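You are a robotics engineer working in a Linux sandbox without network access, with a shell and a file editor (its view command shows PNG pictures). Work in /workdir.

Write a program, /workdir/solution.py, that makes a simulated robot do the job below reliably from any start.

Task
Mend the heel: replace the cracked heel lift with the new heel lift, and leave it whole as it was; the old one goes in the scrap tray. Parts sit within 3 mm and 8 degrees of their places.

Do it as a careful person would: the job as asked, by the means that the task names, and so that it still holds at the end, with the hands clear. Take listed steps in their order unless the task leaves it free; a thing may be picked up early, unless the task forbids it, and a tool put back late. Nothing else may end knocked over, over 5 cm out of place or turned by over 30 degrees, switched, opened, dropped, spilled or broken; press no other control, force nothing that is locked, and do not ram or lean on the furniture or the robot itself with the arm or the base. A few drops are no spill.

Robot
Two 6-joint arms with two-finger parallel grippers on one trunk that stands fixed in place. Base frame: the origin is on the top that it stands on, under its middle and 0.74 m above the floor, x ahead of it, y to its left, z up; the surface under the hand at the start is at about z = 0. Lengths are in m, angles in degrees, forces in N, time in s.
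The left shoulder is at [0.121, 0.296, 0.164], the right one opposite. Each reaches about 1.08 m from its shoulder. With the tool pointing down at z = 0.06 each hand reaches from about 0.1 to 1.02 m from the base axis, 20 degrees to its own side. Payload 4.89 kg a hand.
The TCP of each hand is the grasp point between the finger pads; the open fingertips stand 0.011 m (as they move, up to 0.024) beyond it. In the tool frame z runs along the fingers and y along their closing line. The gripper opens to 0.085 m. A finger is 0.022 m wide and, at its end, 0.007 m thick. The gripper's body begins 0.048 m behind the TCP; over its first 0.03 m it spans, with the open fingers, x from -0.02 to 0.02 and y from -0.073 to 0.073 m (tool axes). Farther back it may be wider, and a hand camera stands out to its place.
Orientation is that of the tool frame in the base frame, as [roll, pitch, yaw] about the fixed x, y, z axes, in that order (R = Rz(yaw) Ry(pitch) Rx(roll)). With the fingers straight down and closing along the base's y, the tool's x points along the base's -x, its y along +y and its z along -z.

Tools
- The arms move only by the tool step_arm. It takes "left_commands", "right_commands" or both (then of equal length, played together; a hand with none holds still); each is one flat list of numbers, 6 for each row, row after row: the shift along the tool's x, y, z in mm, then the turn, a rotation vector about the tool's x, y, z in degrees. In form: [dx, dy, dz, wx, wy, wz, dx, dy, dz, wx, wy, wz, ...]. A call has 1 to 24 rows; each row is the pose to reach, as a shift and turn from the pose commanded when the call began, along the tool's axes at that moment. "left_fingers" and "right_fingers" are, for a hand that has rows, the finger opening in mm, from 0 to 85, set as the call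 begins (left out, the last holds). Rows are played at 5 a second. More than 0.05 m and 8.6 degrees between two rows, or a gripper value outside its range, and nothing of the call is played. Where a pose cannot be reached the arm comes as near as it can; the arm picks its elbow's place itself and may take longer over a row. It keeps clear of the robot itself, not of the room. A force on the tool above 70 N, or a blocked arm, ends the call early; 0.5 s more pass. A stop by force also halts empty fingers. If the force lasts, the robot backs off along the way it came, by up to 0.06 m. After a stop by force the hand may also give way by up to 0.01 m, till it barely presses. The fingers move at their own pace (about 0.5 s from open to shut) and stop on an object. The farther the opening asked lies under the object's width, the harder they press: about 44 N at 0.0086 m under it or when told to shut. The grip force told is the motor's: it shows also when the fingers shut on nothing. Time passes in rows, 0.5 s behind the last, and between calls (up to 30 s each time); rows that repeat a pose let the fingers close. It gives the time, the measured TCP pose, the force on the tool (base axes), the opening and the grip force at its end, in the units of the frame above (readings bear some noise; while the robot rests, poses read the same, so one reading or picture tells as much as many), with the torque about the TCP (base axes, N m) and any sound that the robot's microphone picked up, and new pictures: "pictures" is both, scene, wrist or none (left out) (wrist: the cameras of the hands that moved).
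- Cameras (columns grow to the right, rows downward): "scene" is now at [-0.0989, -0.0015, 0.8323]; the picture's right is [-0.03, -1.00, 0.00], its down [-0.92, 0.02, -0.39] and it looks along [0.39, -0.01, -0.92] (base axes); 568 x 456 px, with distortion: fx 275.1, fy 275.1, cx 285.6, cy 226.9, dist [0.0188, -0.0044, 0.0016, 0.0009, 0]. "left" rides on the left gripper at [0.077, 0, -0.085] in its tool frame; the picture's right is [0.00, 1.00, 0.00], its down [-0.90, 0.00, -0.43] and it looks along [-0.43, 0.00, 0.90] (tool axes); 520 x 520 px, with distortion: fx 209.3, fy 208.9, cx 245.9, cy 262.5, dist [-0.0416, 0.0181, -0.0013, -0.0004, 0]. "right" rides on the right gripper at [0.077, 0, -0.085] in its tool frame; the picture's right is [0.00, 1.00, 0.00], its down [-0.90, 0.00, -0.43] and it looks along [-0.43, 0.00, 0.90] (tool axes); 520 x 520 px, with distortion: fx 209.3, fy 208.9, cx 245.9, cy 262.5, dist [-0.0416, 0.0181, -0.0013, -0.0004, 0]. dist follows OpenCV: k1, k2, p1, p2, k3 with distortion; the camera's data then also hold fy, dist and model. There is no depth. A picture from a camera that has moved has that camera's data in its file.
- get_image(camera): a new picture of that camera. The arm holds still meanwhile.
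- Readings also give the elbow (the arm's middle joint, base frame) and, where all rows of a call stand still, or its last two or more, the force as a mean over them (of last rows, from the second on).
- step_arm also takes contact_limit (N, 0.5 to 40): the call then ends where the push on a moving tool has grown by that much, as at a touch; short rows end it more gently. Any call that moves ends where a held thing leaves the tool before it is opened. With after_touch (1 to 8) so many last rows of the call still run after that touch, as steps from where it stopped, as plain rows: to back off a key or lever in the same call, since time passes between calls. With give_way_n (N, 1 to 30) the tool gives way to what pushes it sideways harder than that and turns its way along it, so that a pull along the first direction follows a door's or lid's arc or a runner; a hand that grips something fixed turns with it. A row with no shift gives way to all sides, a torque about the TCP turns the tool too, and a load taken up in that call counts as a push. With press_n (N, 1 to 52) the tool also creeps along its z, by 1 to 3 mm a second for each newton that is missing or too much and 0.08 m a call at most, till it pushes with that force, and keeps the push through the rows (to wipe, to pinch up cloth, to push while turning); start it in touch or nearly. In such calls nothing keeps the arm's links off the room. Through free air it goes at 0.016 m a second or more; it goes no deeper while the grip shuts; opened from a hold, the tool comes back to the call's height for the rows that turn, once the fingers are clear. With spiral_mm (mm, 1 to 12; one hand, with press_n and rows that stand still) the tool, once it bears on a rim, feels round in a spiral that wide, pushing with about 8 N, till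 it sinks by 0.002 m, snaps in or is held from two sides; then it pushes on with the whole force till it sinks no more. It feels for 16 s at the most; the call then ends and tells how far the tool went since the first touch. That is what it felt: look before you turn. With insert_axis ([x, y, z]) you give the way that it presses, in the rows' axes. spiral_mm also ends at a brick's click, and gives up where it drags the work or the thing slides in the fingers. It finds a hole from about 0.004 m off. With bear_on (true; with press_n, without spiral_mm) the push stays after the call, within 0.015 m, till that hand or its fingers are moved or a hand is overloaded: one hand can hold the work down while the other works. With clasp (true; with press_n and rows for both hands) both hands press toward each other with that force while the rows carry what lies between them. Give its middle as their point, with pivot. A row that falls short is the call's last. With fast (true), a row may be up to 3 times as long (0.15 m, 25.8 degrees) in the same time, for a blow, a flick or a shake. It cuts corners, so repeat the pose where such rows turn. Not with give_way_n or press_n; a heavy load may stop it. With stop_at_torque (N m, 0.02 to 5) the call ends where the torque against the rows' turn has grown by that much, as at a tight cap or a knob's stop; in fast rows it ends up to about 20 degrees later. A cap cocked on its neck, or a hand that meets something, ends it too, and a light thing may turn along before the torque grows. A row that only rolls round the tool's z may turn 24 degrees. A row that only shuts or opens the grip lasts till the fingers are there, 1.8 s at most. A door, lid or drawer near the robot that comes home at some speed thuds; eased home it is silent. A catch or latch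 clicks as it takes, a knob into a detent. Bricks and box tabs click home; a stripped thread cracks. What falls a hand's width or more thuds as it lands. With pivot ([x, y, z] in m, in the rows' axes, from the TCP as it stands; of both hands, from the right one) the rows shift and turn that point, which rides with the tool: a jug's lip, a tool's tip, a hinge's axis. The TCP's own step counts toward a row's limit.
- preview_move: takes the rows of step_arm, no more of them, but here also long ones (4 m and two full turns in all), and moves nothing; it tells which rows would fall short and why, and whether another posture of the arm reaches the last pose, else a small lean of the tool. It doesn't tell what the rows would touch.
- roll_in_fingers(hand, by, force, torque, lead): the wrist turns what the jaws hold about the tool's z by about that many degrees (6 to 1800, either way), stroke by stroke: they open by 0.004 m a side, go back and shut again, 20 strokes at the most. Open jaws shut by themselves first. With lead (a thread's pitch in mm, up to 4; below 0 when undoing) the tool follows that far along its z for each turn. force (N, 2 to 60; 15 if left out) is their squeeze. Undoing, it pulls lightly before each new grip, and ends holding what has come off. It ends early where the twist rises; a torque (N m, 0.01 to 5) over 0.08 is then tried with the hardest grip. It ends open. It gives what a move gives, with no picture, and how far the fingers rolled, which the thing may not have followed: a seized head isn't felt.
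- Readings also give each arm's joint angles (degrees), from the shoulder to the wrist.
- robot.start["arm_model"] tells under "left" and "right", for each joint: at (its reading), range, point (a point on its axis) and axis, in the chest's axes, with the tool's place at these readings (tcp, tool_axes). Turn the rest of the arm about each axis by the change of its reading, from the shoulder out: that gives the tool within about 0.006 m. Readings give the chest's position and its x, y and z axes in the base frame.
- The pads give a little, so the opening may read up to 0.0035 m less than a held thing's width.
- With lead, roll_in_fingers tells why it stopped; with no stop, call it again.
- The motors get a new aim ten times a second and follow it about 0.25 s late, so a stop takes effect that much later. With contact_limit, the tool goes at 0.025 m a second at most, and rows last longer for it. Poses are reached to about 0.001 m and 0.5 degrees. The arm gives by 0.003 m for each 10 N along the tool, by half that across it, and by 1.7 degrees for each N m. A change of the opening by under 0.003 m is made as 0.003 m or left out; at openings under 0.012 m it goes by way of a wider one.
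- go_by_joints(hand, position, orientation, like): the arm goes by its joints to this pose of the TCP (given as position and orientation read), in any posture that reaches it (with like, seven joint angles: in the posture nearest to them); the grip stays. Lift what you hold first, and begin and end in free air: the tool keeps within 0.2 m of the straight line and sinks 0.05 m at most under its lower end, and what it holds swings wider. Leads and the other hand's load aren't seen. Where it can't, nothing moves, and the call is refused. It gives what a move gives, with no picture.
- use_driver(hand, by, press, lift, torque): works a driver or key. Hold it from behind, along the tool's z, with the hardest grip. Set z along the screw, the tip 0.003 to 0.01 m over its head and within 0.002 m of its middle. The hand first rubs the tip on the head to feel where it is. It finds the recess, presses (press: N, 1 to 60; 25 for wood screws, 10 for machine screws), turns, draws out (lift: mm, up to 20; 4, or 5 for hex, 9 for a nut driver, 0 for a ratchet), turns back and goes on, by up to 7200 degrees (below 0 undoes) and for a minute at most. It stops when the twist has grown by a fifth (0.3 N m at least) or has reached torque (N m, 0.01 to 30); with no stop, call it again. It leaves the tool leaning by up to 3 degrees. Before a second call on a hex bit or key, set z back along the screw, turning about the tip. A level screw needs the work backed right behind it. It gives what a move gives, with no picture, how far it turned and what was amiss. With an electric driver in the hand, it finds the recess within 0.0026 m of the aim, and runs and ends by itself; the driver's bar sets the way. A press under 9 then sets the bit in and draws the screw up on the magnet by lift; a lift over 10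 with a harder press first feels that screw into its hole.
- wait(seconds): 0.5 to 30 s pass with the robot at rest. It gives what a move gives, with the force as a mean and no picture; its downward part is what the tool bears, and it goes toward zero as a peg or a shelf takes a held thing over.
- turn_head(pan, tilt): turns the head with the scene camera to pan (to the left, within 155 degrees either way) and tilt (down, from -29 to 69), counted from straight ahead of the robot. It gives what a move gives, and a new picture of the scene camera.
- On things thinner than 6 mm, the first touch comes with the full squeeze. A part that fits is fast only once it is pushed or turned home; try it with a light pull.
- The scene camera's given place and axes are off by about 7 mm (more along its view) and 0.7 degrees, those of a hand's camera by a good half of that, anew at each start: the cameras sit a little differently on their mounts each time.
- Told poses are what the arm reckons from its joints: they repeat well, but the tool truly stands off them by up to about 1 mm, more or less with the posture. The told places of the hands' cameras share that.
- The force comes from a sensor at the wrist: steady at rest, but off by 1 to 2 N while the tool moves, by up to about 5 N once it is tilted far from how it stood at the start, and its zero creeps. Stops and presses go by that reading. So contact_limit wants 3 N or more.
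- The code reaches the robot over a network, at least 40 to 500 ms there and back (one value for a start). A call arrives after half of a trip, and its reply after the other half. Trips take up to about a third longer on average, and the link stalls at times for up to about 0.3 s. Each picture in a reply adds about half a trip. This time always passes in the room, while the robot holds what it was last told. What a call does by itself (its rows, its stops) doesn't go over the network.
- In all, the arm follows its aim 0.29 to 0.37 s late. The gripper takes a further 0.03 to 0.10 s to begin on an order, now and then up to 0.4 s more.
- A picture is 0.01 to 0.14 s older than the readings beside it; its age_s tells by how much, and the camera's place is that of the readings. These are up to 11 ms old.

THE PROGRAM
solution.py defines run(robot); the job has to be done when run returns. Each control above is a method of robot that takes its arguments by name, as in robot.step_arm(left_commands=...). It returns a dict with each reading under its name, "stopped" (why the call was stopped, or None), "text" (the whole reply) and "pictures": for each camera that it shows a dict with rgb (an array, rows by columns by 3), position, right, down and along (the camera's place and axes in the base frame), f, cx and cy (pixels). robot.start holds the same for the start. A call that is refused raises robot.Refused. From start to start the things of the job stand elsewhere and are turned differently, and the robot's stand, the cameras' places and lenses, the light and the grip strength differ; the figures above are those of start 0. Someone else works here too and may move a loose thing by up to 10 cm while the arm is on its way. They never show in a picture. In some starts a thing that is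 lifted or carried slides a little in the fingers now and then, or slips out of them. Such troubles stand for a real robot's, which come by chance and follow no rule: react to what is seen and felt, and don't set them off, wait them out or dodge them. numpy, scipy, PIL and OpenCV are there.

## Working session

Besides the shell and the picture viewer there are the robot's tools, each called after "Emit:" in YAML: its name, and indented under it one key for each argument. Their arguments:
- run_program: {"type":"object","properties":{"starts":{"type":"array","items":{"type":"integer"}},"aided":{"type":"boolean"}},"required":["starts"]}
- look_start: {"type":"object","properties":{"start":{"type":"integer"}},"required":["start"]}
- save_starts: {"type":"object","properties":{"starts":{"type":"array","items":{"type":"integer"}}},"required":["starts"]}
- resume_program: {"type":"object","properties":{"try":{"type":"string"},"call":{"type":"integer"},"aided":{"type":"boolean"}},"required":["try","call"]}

Start 0 reads:
t: 0.0
left_position: [0.4292, 0.4521, 0.45]
left_orientation: [-180.0, 0.1, 180.0]
left_force: [0.0, 0.0, 0.0]
left_torque: [0.0, 0.0, 0.0]
left_opening: 0.0852
left_grasp_force: 0.1
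left_joint angles: [-26.2, -17.5, 0.0, 89.3, 71.9, 90.0, -26.2]
left_elbow: [-0.0509, 0.3569, 0.5689]
right_position: [0.3874, 0.0278, 0.4448]
right_orientation: [180.0, 0.0, 179.9]
right_force: [0.0, 0.0, 0.0]
right_torque: [0.0, 0.0, 0.0]
right_opening: 0.0852
right_grasp_force: 0.2
right_joint angles: [39.9, 8.1, 0.0, 66.7, 74.9, 90.0, 39.9]
right_elbow: [0.1021, -0.376, 0.585]
chest position: [-0.0, -0.0001, 0.1641]
chest axes: [[1.0, -0.0002, 0.0], [0.0002, 1.0, 0.0], [0.0, 0.0, 1.0]]
head pan, tilt: [-1.4, 67.1]
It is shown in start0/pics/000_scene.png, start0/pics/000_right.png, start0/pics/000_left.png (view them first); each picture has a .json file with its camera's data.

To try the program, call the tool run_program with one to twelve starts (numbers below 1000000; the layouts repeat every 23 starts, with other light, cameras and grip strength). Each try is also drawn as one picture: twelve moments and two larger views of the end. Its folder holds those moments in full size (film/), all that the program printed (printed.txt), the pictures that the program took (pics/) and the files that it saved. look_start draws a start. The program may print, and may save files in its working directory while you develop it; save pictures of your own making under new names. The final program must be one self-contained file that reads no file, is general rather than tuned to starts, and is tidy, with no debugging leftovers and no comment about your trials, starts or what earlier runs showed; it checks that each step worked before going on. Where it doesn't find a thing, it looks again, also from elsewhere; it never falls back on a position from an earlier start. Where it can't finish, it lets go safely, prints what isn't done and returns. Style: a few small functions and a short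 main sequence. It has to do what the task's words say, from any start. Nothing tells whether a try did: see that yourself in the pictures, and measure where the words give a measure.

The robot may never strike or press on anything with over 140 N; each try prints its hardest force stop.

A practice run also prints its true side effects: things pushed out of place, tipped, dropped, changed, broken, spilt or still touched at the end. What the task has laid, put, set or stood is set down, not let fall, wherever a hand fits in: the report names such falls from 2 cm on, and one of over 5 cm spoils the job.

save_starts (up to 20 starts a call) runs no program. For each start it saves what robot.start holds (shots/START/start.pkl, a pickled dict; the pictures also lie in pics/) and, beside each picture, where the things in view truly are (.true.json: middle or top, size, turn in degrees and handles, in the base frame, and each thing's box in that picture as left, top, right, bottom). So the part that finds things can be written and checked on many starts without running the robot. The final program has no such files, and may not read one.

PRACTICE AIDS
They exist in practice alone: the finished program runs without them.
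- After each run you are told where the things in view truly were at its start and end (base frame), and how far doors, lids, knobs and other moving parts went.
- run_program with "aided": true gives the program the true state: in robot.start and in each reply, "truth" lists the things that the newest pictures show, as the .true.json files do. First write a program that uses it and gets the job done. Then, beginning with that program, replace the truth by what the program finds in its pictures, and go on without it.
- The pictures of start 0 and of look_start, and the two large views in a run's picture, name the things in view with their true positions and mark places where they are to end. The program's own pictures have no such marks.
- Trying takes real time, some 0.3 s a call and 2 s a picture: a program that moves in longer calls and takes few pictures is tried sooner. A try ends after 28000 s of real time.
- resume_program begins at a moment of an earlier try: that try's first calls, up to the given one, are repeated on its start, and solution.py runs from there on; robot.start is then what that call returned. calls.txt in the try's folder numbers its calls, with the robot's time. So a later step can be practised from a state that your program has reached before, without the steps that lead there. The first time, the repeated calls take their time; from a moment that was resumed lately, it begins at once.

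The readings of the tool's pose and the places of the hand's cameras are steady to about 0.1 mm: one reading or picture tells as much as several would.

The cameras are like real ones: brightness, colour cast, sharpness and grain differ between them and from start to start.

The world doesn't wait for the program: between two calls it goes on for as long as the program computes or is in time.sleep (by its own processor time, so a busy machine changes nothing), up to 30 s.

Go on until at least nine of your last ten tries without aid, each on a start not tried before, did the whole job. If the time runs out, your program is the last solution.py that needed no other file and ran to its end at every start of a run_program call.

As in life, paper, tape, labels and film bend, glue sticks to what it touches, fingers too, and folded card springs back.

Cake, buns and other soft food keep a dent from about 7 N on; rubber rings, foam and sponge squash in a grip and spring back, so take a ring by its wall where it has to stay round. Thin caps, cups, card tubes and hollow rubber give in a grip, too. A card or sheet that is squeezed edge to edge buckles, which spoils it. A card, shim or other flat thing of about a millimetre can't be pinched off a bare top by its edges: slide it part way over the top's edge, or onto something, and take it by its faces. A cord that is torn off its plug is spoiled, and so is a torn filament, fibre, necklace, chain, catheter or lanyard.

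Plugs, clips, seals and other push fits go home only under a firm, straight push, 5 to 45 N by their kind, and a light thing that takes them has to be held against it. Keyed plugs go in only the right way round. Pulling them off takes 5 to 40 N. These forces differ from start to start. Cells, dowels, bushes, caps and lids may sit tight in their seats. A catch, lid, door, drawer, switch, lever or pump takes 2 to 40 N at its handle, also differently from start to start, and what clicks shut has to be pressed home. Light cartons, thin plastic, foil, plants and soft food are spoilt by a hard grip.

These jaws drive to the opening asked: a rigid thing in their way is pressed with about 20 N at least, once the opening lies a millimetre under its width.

```bash
cd /workdir; ls -laR . | head -50; cat start0/pics/*.json
```

```text
.:
total 16
drwxr-xr-x  4 agent agent 4096 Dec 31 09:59 .
drwxr-xr-x 22 root  root  4096 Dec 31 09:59 ..
drwxr-xr-x  2 agent agent 4096 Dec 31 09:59 pics
drwxr-xr-x  3 agent agent 4096 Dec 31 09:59 start0

./pics:
total 8
drwxr-xr-x 2 agent agent 4096 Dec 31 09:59 .
drwxr-xr-x 4 agent agent 4096 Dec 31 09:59 ..

./start0:
total 12
drwxr-xr-x 3 agent agent 4096 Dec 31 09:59 .
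drwxr-xr-x 4 agent agent 4096 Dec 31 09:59 ..
drwxr-xr-x 2 agent agent 4096 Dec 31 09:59 pics

./start0/pics:
total 984
drwxr-xr-x 2 agent agent   4096 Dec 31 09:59 .
drwxr-xr-x 3 agent agent   4096 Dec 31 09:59 ..
-rw-r--r-- 1 agent agent    272 Jan  1  1970 000_left.json
-rw-r--r-- 1 agent agent 301369 Jan  1  1970 000_left.png
-rw-r--r-- 1 agent agent    274 Jan  1  1970 000_right.json
-rw-r--r-- 1 agent agent 347774 Jan  1  1970 000_right.png
-rw-r--r-- 1 agent agent    278 Jan  1  1970 000_scene.json
-rw-r--r-- 1 agent agent 334086 Jan  1  1970 000_scene.png
{"position": [0.3525, 0.4518, 0.5347], "right": [-0.0006, 1.0, 0.0008], "down": [0.902, 0.0002, 0.4318], "along": [0.4318, 0.001, -0.902], "f": 209.3, "cx": 245.9, "cy": 262.5, "fy": 208.9, "dist": [-0.0416, 0.0181, -0.0013, -0.0004, 0], "model": "radial", "age_s": 0.028}{"position": [0.3103, 0.0285, 0.5297], "right": [-0.0001, 1.0, -0.0002], "down": [0.9029, 0.0001, 0.4299], "along": [0.4299, -0.0, -0.9029], "f": 209.3, "cx": 245.9, "cy": 262.5, "fy": 208.9, "dist": [-0.0416, 0.0181, -0.0013, -0.0004, 0], "model": "radial", "age_s": 0.014}{"position": [-0.0989, -0.0015, 0.8323], "right": [-0.0251, -0.9997, 0.0], "down": [-0.9212, 0.0231, -0.3884], "along": [0.3883, -0.0097, -0.9215], "f": 275.1, "cx": 285.6, "cy": 226.9, "fy": 275.1, "dist": [0.0188, -0.0044, 0.0016, 0.0009, 0], "model": "radial", "age_s": 0.04}
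```

View /workdir/start0/pics/000_scene.png

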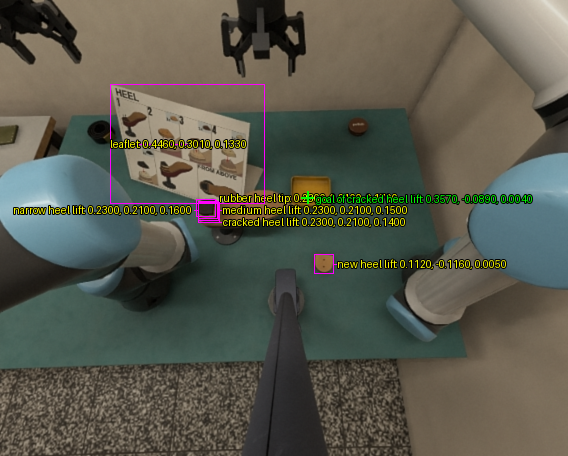

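View /workdir/start0/pics/000_right.png

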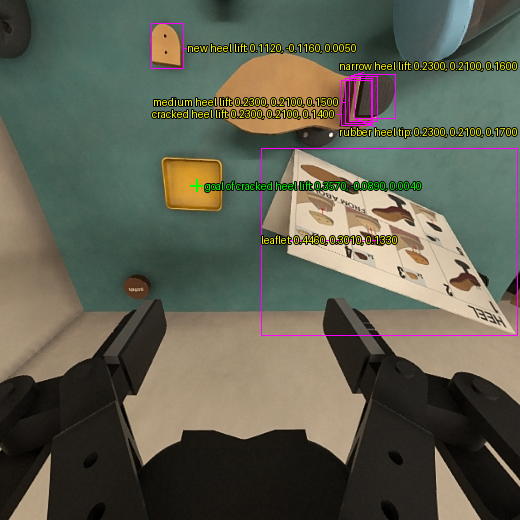

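View /workdir/start0/pics/000_left.png

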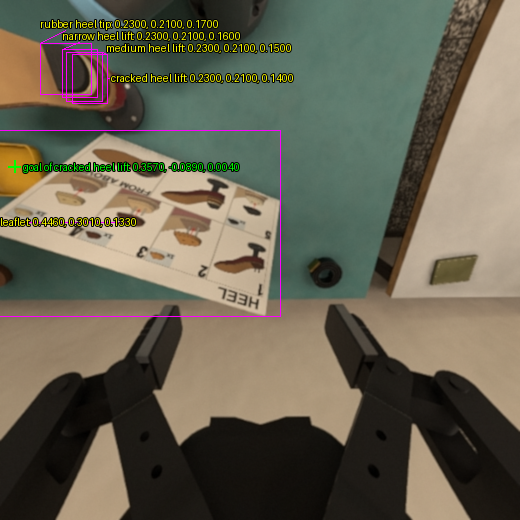

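Emit:
save_starts:
  starts: [0,1,2,3,4,5,6,7,8,9,10,11]

```text
shots/0: start.pkl, pics/000_scene.true.json, pics/000_right.true.json, pics/000_left.true.json
shots/1: start.pkl, pics/000_scene.true.json, pics/000_right.true.json, pics/000_left.true.json
shots/2: start.pkl, pics/000_scene.true.json, pics/000_right.true.json, pics/000_left.true.json
shots/3: start.pkl, pics/000_scene.true.json, pics/000_right.true.json, pics/000_left.true.json
shots/4: start.pkl, pics/000_scene.true.json, pics/000_right.true.json, pics/000_left.true.json
shots/5: start.pkl, pics/000_scene.true.json, pics/000_right.true.json, pics/000_left.true.json
shots/6: start.pkl, pics/000_scene.true.json, pics/000_right.true.json, pics/000_left.true.json
shots/7: start.pkl, pics/000_scene.true.json, pics/000_right.true.json, pics/000_left.true.json
shots/8: start.pkl, pics/000_scene.true.json, pics/000_right.true.json, pics/000_left.true.json
shots/9: start.pkl, pics/000_scene.true.json, pics/000_right.true.json, pics/000_left.true.json
shots/10: start.pkl, pics/000_scene.true.json, pics/000_right.true.json, pics/000_left.true.json
shots/11: start.pkl, pics/000_scene.true.json, pics/000_right.true.json, pics/000_left.true.json
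```

```bash
cd /workdir; ls -R shots | head -40; cat shots/0/pics/*scene.true.json; nproc; free -g; python3 -c "import cv2,scipy,numpy;print(cv2.__version__,scipy.__version__,numpy.__version__)"; pip list 2>/dev/null
```

```text
shots:
0
1
10
11
2
3
4
5
6
7
8
9

shots/0:
pics
start.pkl

shots/0/pics:
000_left.json
000_left.png
000_left.true.json
000_right.json
000_right.png
000_right.true.json
000_scene.json
000_scene.png
000_scene.true.json

shots/1:
pics
start.pkl

shots/1/pics:
000_left.json
000_left.png
000_left.true.json
000_right.json
000_right.png
000_right.true.json
{"time_s": 0.0, "things": [{"name": "new heel lift", "centre": [0.112, -0.116, 0.005], "size": [0.055, 0.055, 0.01], "yaw": -7.0, "tilt": 0, "foot_top_z": [0.0, 0.01], "box": [314, 254, 333, 273]}, {"name": "medium heel lift", "centre": [0.23, 0.21, 0.15], "size": [0.052, 0.052, 0.01], "yaw": -90.0, "tilt": 0, "foot_top_z": [0.145, 0.155], "box": [198, 201, 218, 220]}, {"name": "narrow heel lift", "centre": [0.23, 0.21, 0.16], "size": [0.049, 0.049, 0.01], "yaw": -90.0, "tilt": 0, "foot_top_z": [0.155, 0.165], "box": [198, 201, 217, 218]}, {"name": "rubber heel tip", "centre": [0.23, 0.21, 0.17], "size": [0.046, 0.046, 0.01], "yaw": -90.0, "tilt": 0, "foot_top_z": [0.165, 0.175], "box": [196, 199, 215, 216]}, {"name": "cracked heel lift", "centre": [0.23, 0.21, 0.14], "size": [0.055, 0.055, 0.01], "yaw": -90.0, "tilt": 0, "foot_top_z": [0.135, 0.145], "box": [198, 202, 219, 222]}, {"name": "heel scrap", "top": [0.357, -0.089, 0.004], "size": [0.124, 0.104], "yaw": 87.0}, {"name": "leaflet", "centre": [0.446, 0.301, 0.133], "size": [0.42, 0.193, 0.265], "yaw": -111.0, "tilt": 0, "foot_top_z": [0.0, 0.265], "box": [110, 84, 264, 203]}]}2
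               total        used        free      shared  buff/cache   available
Mem:               3           0           3           0           0           3
Swap:              0           0           0
4.12.0 1.16.1 2.3.5
```

```bash
cd /workdir; cat > show.py <<'E'
import json,pickle,sys,glob
import numpy as np
for s in range(12):
    d={}
    for c in ['scene','left','right']:
        for t in json.load(open(f'shots/{s}/pics/000_{c}.true.json'))['things']:
            d.setdefault(t['name'],t); d[t['name']].setdefault('cams',[]).append(c[0])
    st=pickle.load(open(f'shots/{s}/start.pkl','rb'))
    print(s, st['left_position'],st['right_position'],st.get('head pan, tilt'))
    for k,t in d.items(): print('   ',k,t.get('centre',t.get('top')),t['size'],t['yaw'],t['cams'])
st=pickle.load(open('shots/0/start.pkl','rb'))
for k,v in st.items():
    if k!='pictures': print(k,':',v)
print({k:(v if k!='rgb' else v.shape) for k,v in st['pictures']['scene'].items()})
E
python3 show.py
python3 -c "
from PIL import Image
W=Image.new('RGB',(568*3,456*4))
for s in range(12):
    W.paste(Image.open(f'shots/{s}/pics/000_scene.png').resize((568,456)),((s%3)*568,(s//3)*456))
W.save('m0.png')
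"
```

```text
0 [0.4292, 0.4521, 0.45] [0.3874, 0.0278, 0.4448] [-1.4, 67.1]
    new heel lift [0.112, -0.116, 0.005] [0.055, 0.055, 0.01] -7.0 ['s', 'l', 'r']
    medium heel lift [0.23, 0.21, 0.15] [0.052, 0.052, 0.01] -90.0 ['s', 'l', 'r']
    narrow heel lift [0.23, 0.21, 0.16] [0.049, 0.049, 0.01] -90.0 ['s', 'l', 'r']
    rubber heel tip [0.23, 0.21, 0.17] [0.046, 0.046, 0.01] -90.0 ['s', 'l', 'r']
    cracked heel lift [0.23, 0.21, 0.14] [0.055, 0.055, 0.01] -90.0 ['s', 'l', 'r']
    heel scrap [0.357, -0.089, 0.004] [0.124, 0.104] 87.0 ['s', 'l', 'r']
    leaflet [0.446, 0.301, 0.133] [0.42, 0.193, 0.265] -111.0 ['s', 'l', 'r']
1 [0.2573, 0.2913, 0.3688] [0.3864, 0.0403, 0.3237] [15.7, 59.3]
    new heel lift [0.184, -0.018, 0.005] [0.055, 0.055, 0.01] 118.0 ['s', 'l', 'r']
    medium heel lift [0.18, 0.21, 0.15] [0.052, 0.052, 0.01] -90.0 ['s', 'l', 'r']
    narrow heel lift [0.18, 0.21, 0.16] [0.049, 0.049, 0.01] -90.0 ['s', 'l', 'r']
    rubber heel tip [0.18, 0.21, 0.17] [0.046, 0.046, 0.01] -90.0 ['s', 'l', 'r']
    cracked heel lift [0.18, 0.21, 0.14] [0.055, 0.055, 0.01] -90.0 ['s', 'l', 'r']
    heel scrap [0.244, -0.146, 0.004] [0.124, 0.104] 91.0 ['s', 'l', 'r']
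    leaflet [0.506, 0.204, 0.133] [0.42, 0.193, 0.265] -97.0 ['s', 'l', 'r']
    scrap tray [0.244, -0.146, 0.013] [0.13, 0.11, 0.025] 91.0 ['s', 'l', 'r']
2 [0.5203, 0.59, 0.3998] [0.3874, 0.0319, 0.3605] [2.2, 67.6]
    new heel lift [0.25, -0.068, 0.005] [0.055, 0.055, 0.01] 70.0 ['s', 'l', 'r']
    medium heel lift [0.23, 0.21, 0.15] [0.052, 0.052, 0.01] -90.0 ['s', 'l', 'r']
    narrow heel lift [0.23, 0.21, 0.16] [0.049, 0.049, 0.01] -90.0 ['s', 'l', 'r']
    rubber heel tip [0.23, 0.21, 0.17] [0.046, 0.046, 0.01] -90.0 ['s', 'l', 'r']
    cracked heel lift [0.23, 0.21, 0.14] [0.055, 0.055, 0.01] -90.0 ['s', 'l', 'r']
    heel scrap [0.225, -0.212, 0.004] [0.124, 0.104] 55.0 ['s', 'l', 'r']
    leaflet [0.442, 0.263, 0.133] [0.42, 0.193, 0.265] -104.0 ['s', 'l', 'r']
    rolled belt [0.63, 0.67, 0.017] [0.094, 0.089, 0.033] 53.0 ['s', 'l', 'r']
3 [0.5917, 0.3329, 0.3445] [0.5082, -0.2377, 0.4292] [-27.6, 60.8]
    new heel lift [0.177, -0.336, 0.005] [0.055, 0.055, 0.01] -5.0 ['s', 'l', 'r']
    medium heel lift [0.23, 0.11, 0.15] [0.052, 0.052, 0.01] -90.0 ['s', 'l', 'r']
    narrow heel lift [0.23, 0.11, 0.16] [0.049, 0.049, 0.01] -90.0 ['s', 'l', 'r']
    rubber heel tip [0.23, 0.11, 0.17] [0.046, 0.046, 0.01] -90.0 ['s', 'l', 'r']
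    cracked heel lift [0.23, 0.11, 0.14] [0.055, 0.055, 0.01] -90.0 ['s', 'l', 'r']
    heel scrap [0.331, -0.078, 0.004] [0.124, 0.104] -70.0 ['s', 'l', 'r']
    leaflet [0.557, 0.107, 0.133] [0.42, 0.193, 0.265] -84.0 ['s', 'l', 'r']
    rolled belt [0.63, 0.57, 0.017] [0.094, 0.089, 0.033] 53.0 ['s', 'l', 'r']
    polish tin lid [0.63, -0.38, 0.019] [0.074, 0.074, 0.01] -90.0 ['s', 'l', 'r']
4 [0.4668, 0.428, 0.3702] [0.4746, 0.0055, 0.4225] [-7.5, 68.3]
    new heel lift [0.191, -0.023, 0.005] [0.055, 0.055, 0.01] -105.0 ['s', 'l', 'r']
    medium heel lift [0.23, 0.21, 0.15] [0.052, 0.052, 0.01] -90.0 ['s', 'l', 'r']
    narrow heel lift [0.23, 0.21, 0.16] [0.049, 0.049, 0.01] -90.0 ['s', 'l', 'r']
    rubber heel tip [0.23, 0.21, 0.17] [0.046, 0.046, 0.01] -90.0 ['s', 'l', 'r']
    cracked heel lift [0.23, 0.21, 0.14] [0.055, 0.055, 0.01] -90.0 ['s', 'l', 'r']
    heel scrap [0.206, -0.188, 0.004] [0.124, 0.104] -95.0 ['s', 'l', 'r']
    leaflet [0.574, 0.31, 0.133] [0.42, 0.193, 0.265] -86.0 ['s', 'l', 'r']
5 [0.5157, 0.4194, 0.4074] [0.3884, -0.0025, 0.4434] None
    new heel lift [0.154, -0.035, 0.005] [0.055, 0.055, 0.01] -69.0 ['s', 'l', 'r']
    medium heel lift [0.28, 0.21, 0.15] [0.052, 0.052, 0.01] -90.0 ['s', 'l', 'r']
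    narrow heel lift [0.28, 0.21, 0.16] [0.049, 0.049, 0.01] -90.0 ['s', 'l', 'r']
    rubber heel tip [0.28, 0.21, 0.17] [0.046, 0.046, 0.01] -90.0 ['s', 'l', 'r']
    cracked heel lift [0.28, 0.21, 0.14] [0.055, 0.055, 0.01] -90.0 ['s', 'l', 'r']
    heel scrap [0.339, -0.164, 0.004] [0.124, 0.104] -57.0 ['s', 'l', 'r']
    leaflet [0.49, 0.204, 0.133] [0.42, 0.193, 0.265] -111.0 ['s', 'l', 'r']
6 [0.2382, 0.3066, 0.3519] [0.388, 0.0131, 0.3768] [-5.1, 69.8]
    new heel lift [0.112, 0.002, 0.005] [0.055, 0.055, 0.01] 82.0 ['s', 'l', 'r']
    medium heel lift [0.18, 0.21, 0.15] [0.052, 0.052, 0.01] -90.0 ['s', 'l', 'r']
    narrow heel lift [0.18, 0.21, 0.16] [0.049, 0.049, 0.01] -90.0 ['s', 'l', 'r']
    rubber heel tip [0.18, 0.21, 0.17] [0.046, 0.046, 0.01] -90.0 ['s', 'l', 'r']
    cracked heel lift [0.18, 0.21, 0.14] [0.055, 0.055, 0.01] -90.0 ['s', 'l', 'r']
    heel scrap [0.24, -0.198, 0.004] [0.124, 0.104] -101.0 ['s', 'l', 'r']
    leaflet [0.518, 0.299, 0.133] [0.42, 0.193, 0.265] -92.0 ['s', 'l', 'r']
7 [0.4339, 0.3561, 0.4006] [0.4589, -0.122, 0.406] [-9.5, 66.2]
    new heel lift [0.161, -0.228, 0.005] [0.055, 0.055, 0.01] -162.0 ['s', 'l', 'r']
    medium heel lift [0.23, 0.16, 0.15] [0.052, 0.052, 0.01] -90.0 ['s', 'l', 'r']
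    narrow heel lift [0.23, 0.16, 0.16] [0.049, 0.049, 0.01] -90.0 ['s', 'l', 'r']
    rubber heel tip [0.23, 0.16, 0.17] [0.046, 0.046, 0.01] -90.0 ['s', 'l', 'r']
    cracked heel lift [0.23, 0.16, 0.14] [0.055, 0.055, 0.01] -90.0 ['s', 'l', 'r']
    heel scrap [0.268, -0.1, 0.004] [0.124, 0.104] -75.0 ['s', 'l', 'r']
    leaflet [0.554, 0.126, 0.133] [0.42, 0.193, 0.265] -105.0 ['s', 'l', 'r']
    scrap tray [0.268, -0.1, 0.013] [0.13, 0.11, 0.025] -75.0 ['s', 'l', 'r']
8 [0.4947, 0.3748, 0.4087] [0.4736, -0.03, 0.4378] None
    new heel lift [0.137, -0.049, 0.005] [0.055, 0.055, 0.01] -130.0 ['s', 'l', 'r']
    medium heel lift [0.28, 0.16, 0.15] [0.052, 0.052, 0.01] -90.0 ['s', 'l', 'r']
    narrow heel lift [0.28, 0.16, 0.16] [0.049, 0.049, 0.01] -90.0 ['s', 'l', 'r']
    rubber heel tip [0.28, 0.16, 0.17] [0.046, 0.046, 0.01] -90.0 ['s', 'l', 'r']
    cracked heel lift [0.28, 0.16, 0.14] [0.055, 0.055, 0.01] -90.0 ['s', 'l', 'r']
    heel scrap [0.333, -0.097, 0.004] [0.124, 0.104] -87.0 ['s', 'l', 'r']
    leaflet [0.593, 0.07, 0.133] [0.42, 0.193, 0.265] -105.0 ['s', 'l', 'r']
9 [0.4957, 0.4227, 0.3602] [0.5592, -0.0467, 0.3676] [-12.0, 68.1]
    new heel lift [0.112, -0.073, 0.005] [0.055, 0.055, 0.01] 145.0 ['s', 'l', 'r']
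    medium heel lift [0.28, 0.16, 0.15] [0.052, 0.052, 0.01] -90.0 ['s', 'l', 'r']
    narrow heel lift [0.28, 0.16, 0.16] [0.049, 0.049, 0.01] -90.0 ['s', 'l', 'r']
    rubber heel tip [0.28, 0.16, 0.17] [0.046, 0.046, 0.01] -90.0 ['s', 'l', 'r']
    cracked heel lift [0.28, 0.16, 0.14] [0.055, 0.055, 0.01] -90.0 ['s', 'l', 'r']
    heel scrap [0.293, -0.16, 0.004] [0.124, 0.104] 116.0 ['s', 'l', 'r']
    leaflet [0.55, 0.243, 0.133] [0.42, 0.193, 0.265] -69.0 ['s', 'l', 'r']
    rolled belt [0.68, 0.62, 0.017] [0.094, 0.089, 0.033] 53.0 ['s', 'l', 'r']
10 [0.4042, 0.3889, 0.4144] [0.4686, -0.0733, 0.4207] [-4.5, 66.7]
    new heel lift [0.166, -0.029, 0.005] [0.055, 0.055, 0.01] 39.0 ['s', 'l', 'r']
    medium heel lift [0.23, 0.16, 0.15] [0.052, 0.052, 0.01] -90.0 ['s', 'l', 'r']
    narrow heel lift [0.23, 0.16, 0.16] [0.049, 0.049, 0.01] -90.0 ['s', 'l', 'r']
    rubber heel tip [0.23, 0.16, 0.17] [0.046, 0.046, 0.01] -90.0 ['s', 'l', 'r']
    cracked heel lift [0.23, 0.16, 0.14] [0.055, 0.055, 0.01] -90.0 ['s', 'l', 'r']
    heel scrap [0.323, -0.214, 0.004] [0.124, 0.104] -166.0 ['s', 'l', 'r']
    leaflet [0.554, 0.278, 0.133] [0.42, 0.193, 0.265] -82.0 ['s', 'l', 'r']
11 [0.4707, 0.0627, 0.4525] [0.4356, -0.3539, 0.438] [-5.1, 68.8]
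    new heel lift [0.335, -0.097, 0.005] [0.055, 0.055, 0.01] -15.0 ['s', 'l', 'r']
    medium heel lift [0.23, 0.01, 0.15] [0.052, 0.052, 0.01] -90.0 ['s', 'l', 'r']
    narrow heel lift [0.23, 0.01, 0.16] [0.049, 0.049, 0.01] -90.0 ['s', 'l', 'r']
    rubber heel tip [0.23, 0.01, 0.17] [0.046, 0.046, 0.01] -90.0 ['s', 'l', 'r']
    cracked heel lift [0.23, 0.01, 0.14] [0.055, 0.055, 0.01] -90.0 ['s', 'l', 'r']
    heel scrap [0.258, -0.25, 0.004] [0.124, 0.104] -168.0 ['s', 'l', 'r']
    leaflet [0.506, -0.043, 0.133] [0.42, 0.193, 0.265] -88.0 ['s', 'l', 'r']
stopped : None
text : t: 0.0
left_position: [0.4292, 0.4521, 0.45]
left_orientation: [-180.0, 0.1, 180.0]
left_force: [0.0, 0.0, 0.0]
left_torque: [0.0, 0.0, 0.0]
left_opening: 0.0852
left_grasp_force: 0.1
left_joint angles: [-26.2, -17.5, 0.0, 89.3, 71.9, 90.0, -26.2]
left_elbow: [-0.0509, 0.3569, 0.5689]
right_position: [0.3874, 0.0278, 0.4448]
right_orientation: [180.0, 0.0, 179.9]
right_force: [0.0, 0.0, 0.0]
right_torque: [0.0, 0.0, 0.0]
right_opening: 0.0852
right_grasp_force: 0.2
right_joint angles: [39.9, 8.1, 0.0, 66.7, 74.9, 90.0, 39.9]
right_elbow: [0.1021, -0.376, 0.585]
chest position: [-0.0, -0.0001, 0.1641]
chest axes: [[1.0, -0.0002, 0.0], [0.0002, 1.0, 0.0], [0.0, 0.0, 1.0]]
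head pan, tilt: [-1.4, 67.1]
t : 0.0
left_position : [0.4292, 0.4521, 0.45]
left_orientation : [-180.0, 0.1, 180.0]
left_force : [0.0, 0.0, 0.0]
left_torque : [0.0, 0.0, 0.0]
left_opening : 0.0852
left_grasp_force : 0.1
left_joint angles : [-26.2, -17.5, 0.0, 89.3, 71.9, 90.0, -26.2]
left_elbow : [-0.0509, 0.3569, 0.5689]
right_position : [0.3874, 0.0278, 0.4448]
right_orientation : [180.0, 0.0, 179.9]
right_force : [0.0, 0.0, 0.0]
right_torque : [0.0, 0.0, 0.0]
right_opening : 0.0852
right_grasp_force : 0.2
right_joint angles : [39.9, 8.1, 0.0, 66.7, 74.9, 90.0, 39.9]
right_elbow : [0.1021, -0.376, 0.585]
chest position : [-0.0, -0.0001, 0.1641]
chest axes : [[1.0, -0.0002, 0.0], [0.0002, 1.0, 0.0], [0.0, 0.0, 1.0]]
head pan, tilt : [-1.4, 67.1]
arm_model : {'left': {'at': [-26.17, -17.46, 0.0, 89.26, 71.92, 89.99, -26.2], 'range': [[-170.0, 170.0], [-95.0, 112.0], [0.0, 0.0], [2.0, 164.0], [-66.0, 273.0], [-170.0, 170.0], [-175.0, 175.0]], 'point': [[0.06, 0.42, 0.0], [0.1209, 0.2961, 0.0], [0.1209, 0.2961, 0.0], [-0.0513, 0.3575, 0.4055], [0.2829, 0.5217, 0.5279], [0.3389, 0.4078, 0.5279], [0.4288, 0.4519, 0.4281]], 'axis': [[0.0, 0.0, -1.0], [-0.4411, 0.8975, 0.0], [0.0, 0.0, 0.0], [-0.4411, 0.8975, 0.0], [0.4411, -0.8975, 0.0], [0.8975, 0.4411, 0.002], [-0.0019, -0.0008, 1.0]], 'slides': [False, False, False, False, False, False, False], 'tcp': [0.4291, 0.452, 0.2861], 'tool_axes': [[-1.0, 0.0005, -0.0019], [0.0005, 1.0, 0.0008], [0.0019, 0.0008, -1.0]]}, 'right': {'at': [39.86, 8.13, 0.0, 66.74, 74.86, 90.01, 39.93], 'range': [[-170.0, 170.0], [-95.0, 112.0], [0.0, 0.0], [2.0, 164.0], [-66.0, 273.0], [-170.0, 170.0], [-175.0, 175.0]], 'point': [[0.06, -0.42, 0.0], [-0.0285, -0.3141, 0.0], [-0.0285, -0.3141, 0.0], [0.1016, -0.3761, 0.4208], [0.3921, -0.1336, 0.5231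], [0.3107, -0.0361, 0.5231], [0.3874, 0.028, 0.4231]], 'axis': [[0.0, 0.0, 1.0], [-0.641, 0.7676, 0.0], [0.0, 0.0, 0.0], [-0.641, 0.7676, 0.0], [0.641, -0.7676, 0.0], [-0.7676, -0.641, 0.0001], [0.0001, -0.0002, -1.0]], 'slides': [False, False, False, False, False, False, False], 'tcp': [0.3875, 0.028, 0.2811], 'tool_axes': [[-1.0, 0.0012, -0.0001], [0.0012, 1.0, -0.0002], [0.0001, -0.0002, -1.0]]}}
{'position': array([-0.0989, -0.0015,  0.8323]), 'right': array([-0.0251, -0.9997,  0.    ]), 'down': array([-0.9212,  0.0231, -0.3884]), 'along': array([ 0.3883, -0.0097, -0.9215]), 'f': 275.1, 'cx': 285.6, 'cy': 226.9, 'fy': 275.1, 'dist': array([ 0.0188, -0.0044,  0.0016,  0.0009,  0.    ]), 'model': 'radial', 'age_s': 0.04, 'rgb': (456, 568, 3)}
```

View /workdir/m0.png

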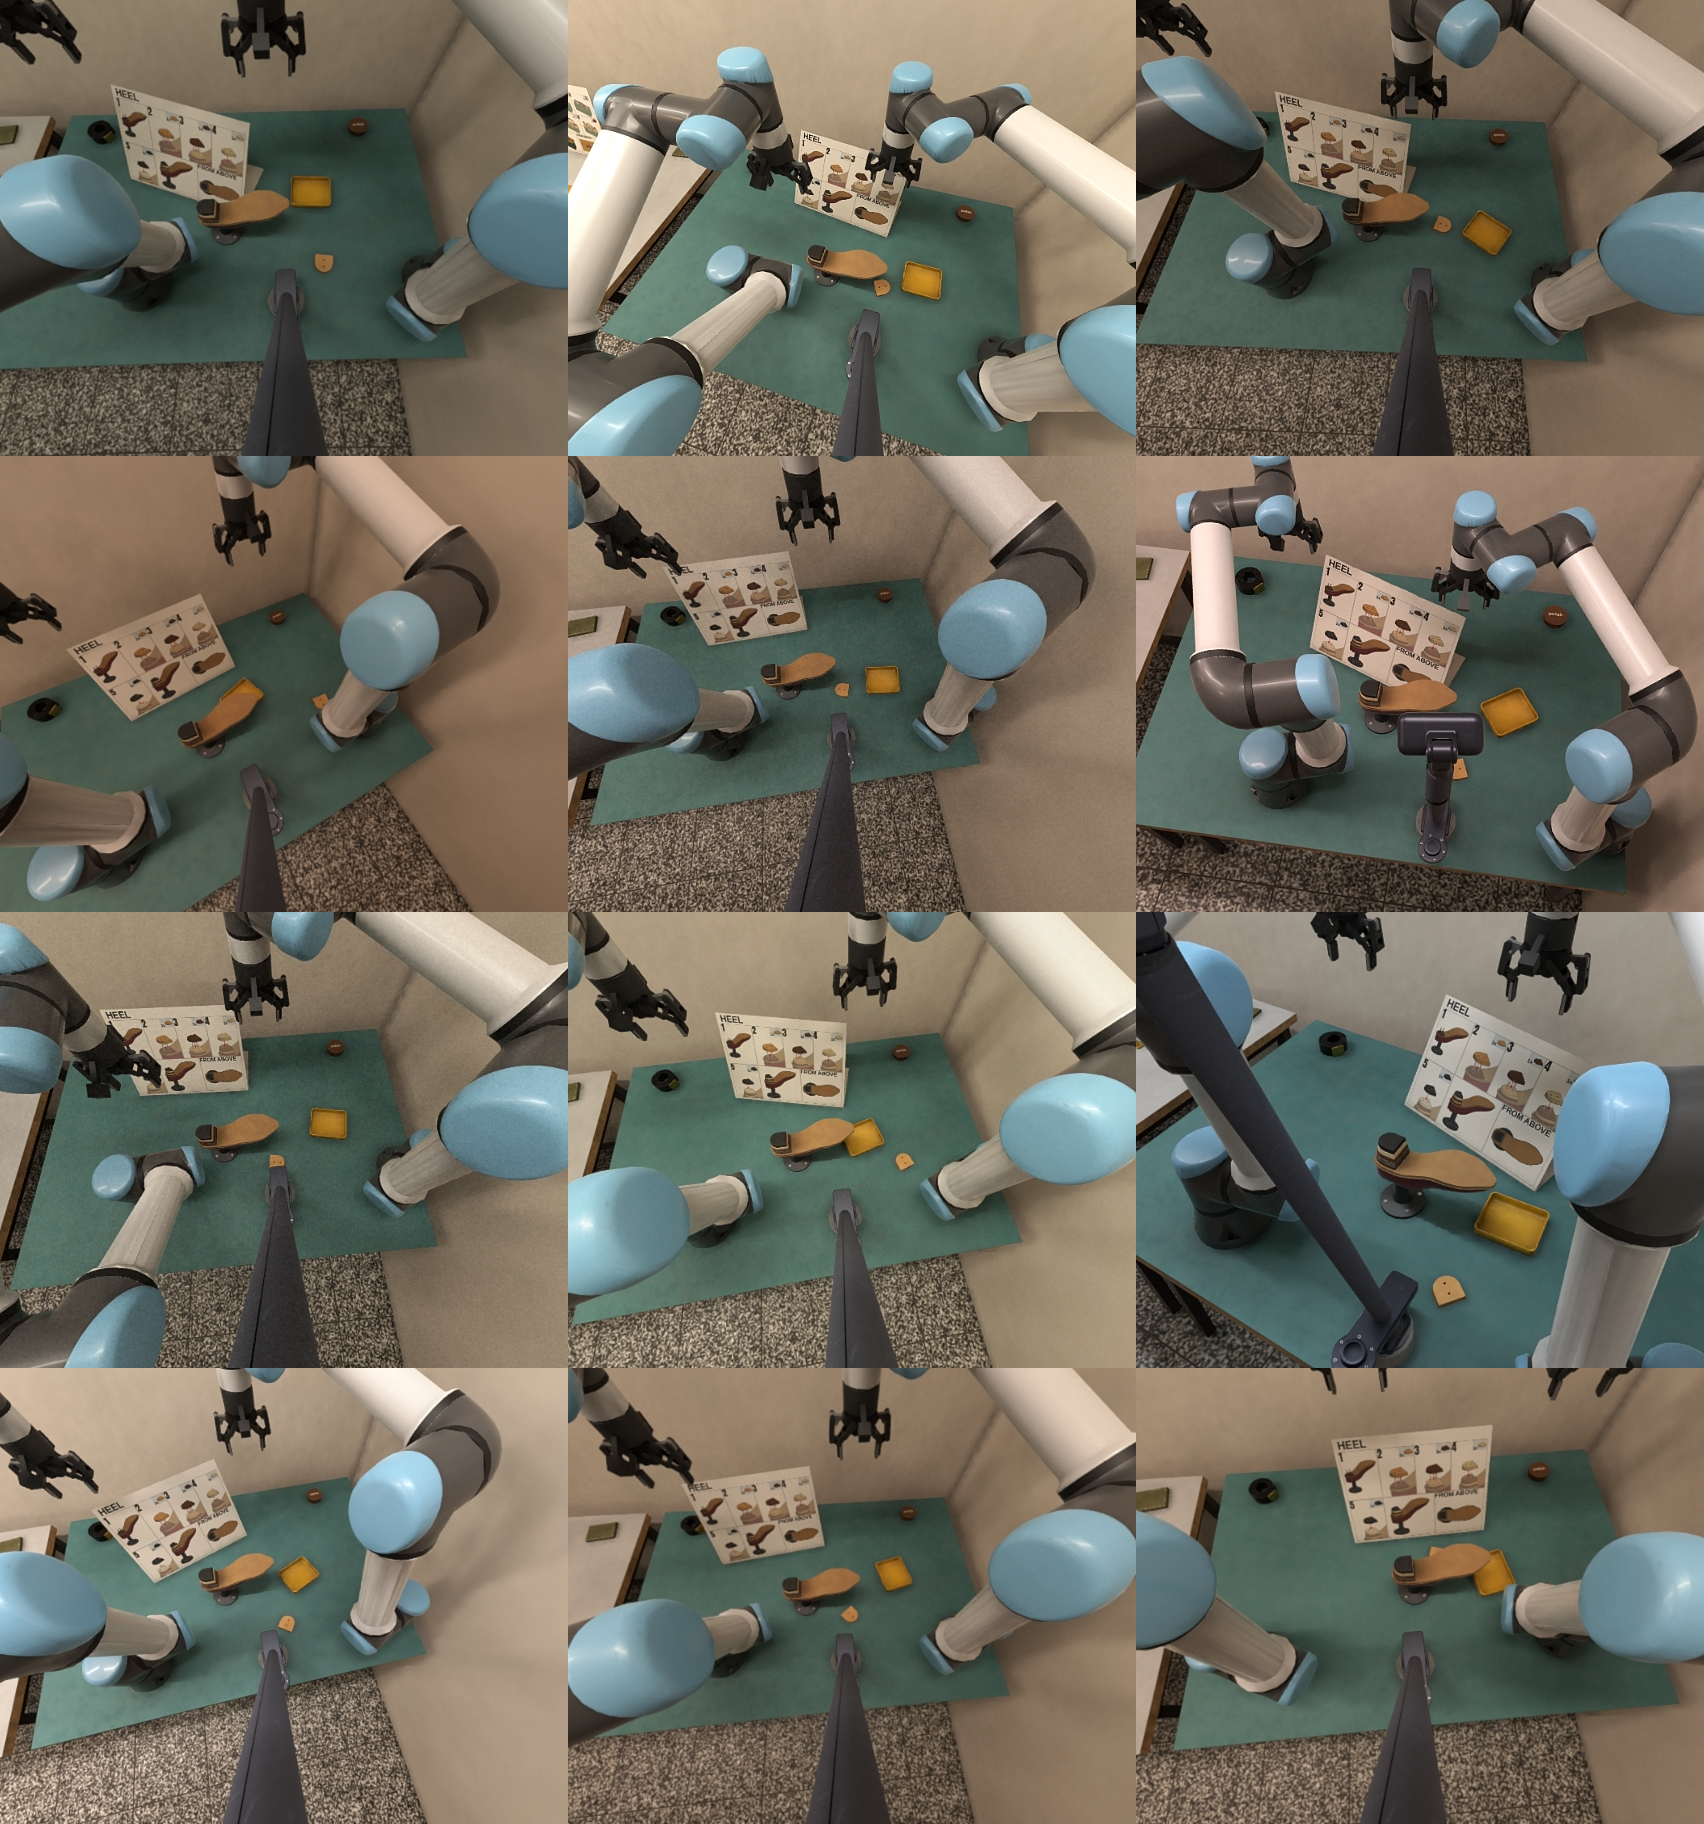

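Emit:
save_starts:
  starts: [12,13,14,15,16,17,18,19,20,21,22]

```text
shots/12: start.pkl, pics/000_scene.true.json, pics/000_right.true.json, pics/000_left.true.json
shots/13: start.pkl, pics/000_scene.true.json, pics/000_right.true.json, pics/000_left.true.json
shots/14: start.pkl, pics/000_scene.true.json, pics/000_right.true.json, pics/000_left.true.json
shots/15: start.pkl, pics/000_scene.true.json, pics/000_right.true.json, pics/000_left.true.json
shots/16: start.pkl, pics/000_scene.true.json, pics/000_right.true.json, pics/000_left.true.json
shots/17: start.pkl, pics/000_scene.true.json, pics/000_right.true.json, pics/000_left.true.json
shots/18: start.pkl, pics/000_scene.true.json, pics/000_right.true.json, pics/000_left.true.json
shots/19: start.pkl, pics/000_scene.true.json, pics/000_right.true.json, pics/000_left.true.json
shots/20: start.pkl, pics/000_scene.true.json, pics/000_right.true.json, pics/000_left.true.json
shots/21: start.pkl, pics/000_scene.true.json, pics/000_right.true.json, pics/000_left.true.json
shots/22: start.pkl, pics/000_scene.true.json, pics/000_right.true.json, pics/000_left.true.json
```

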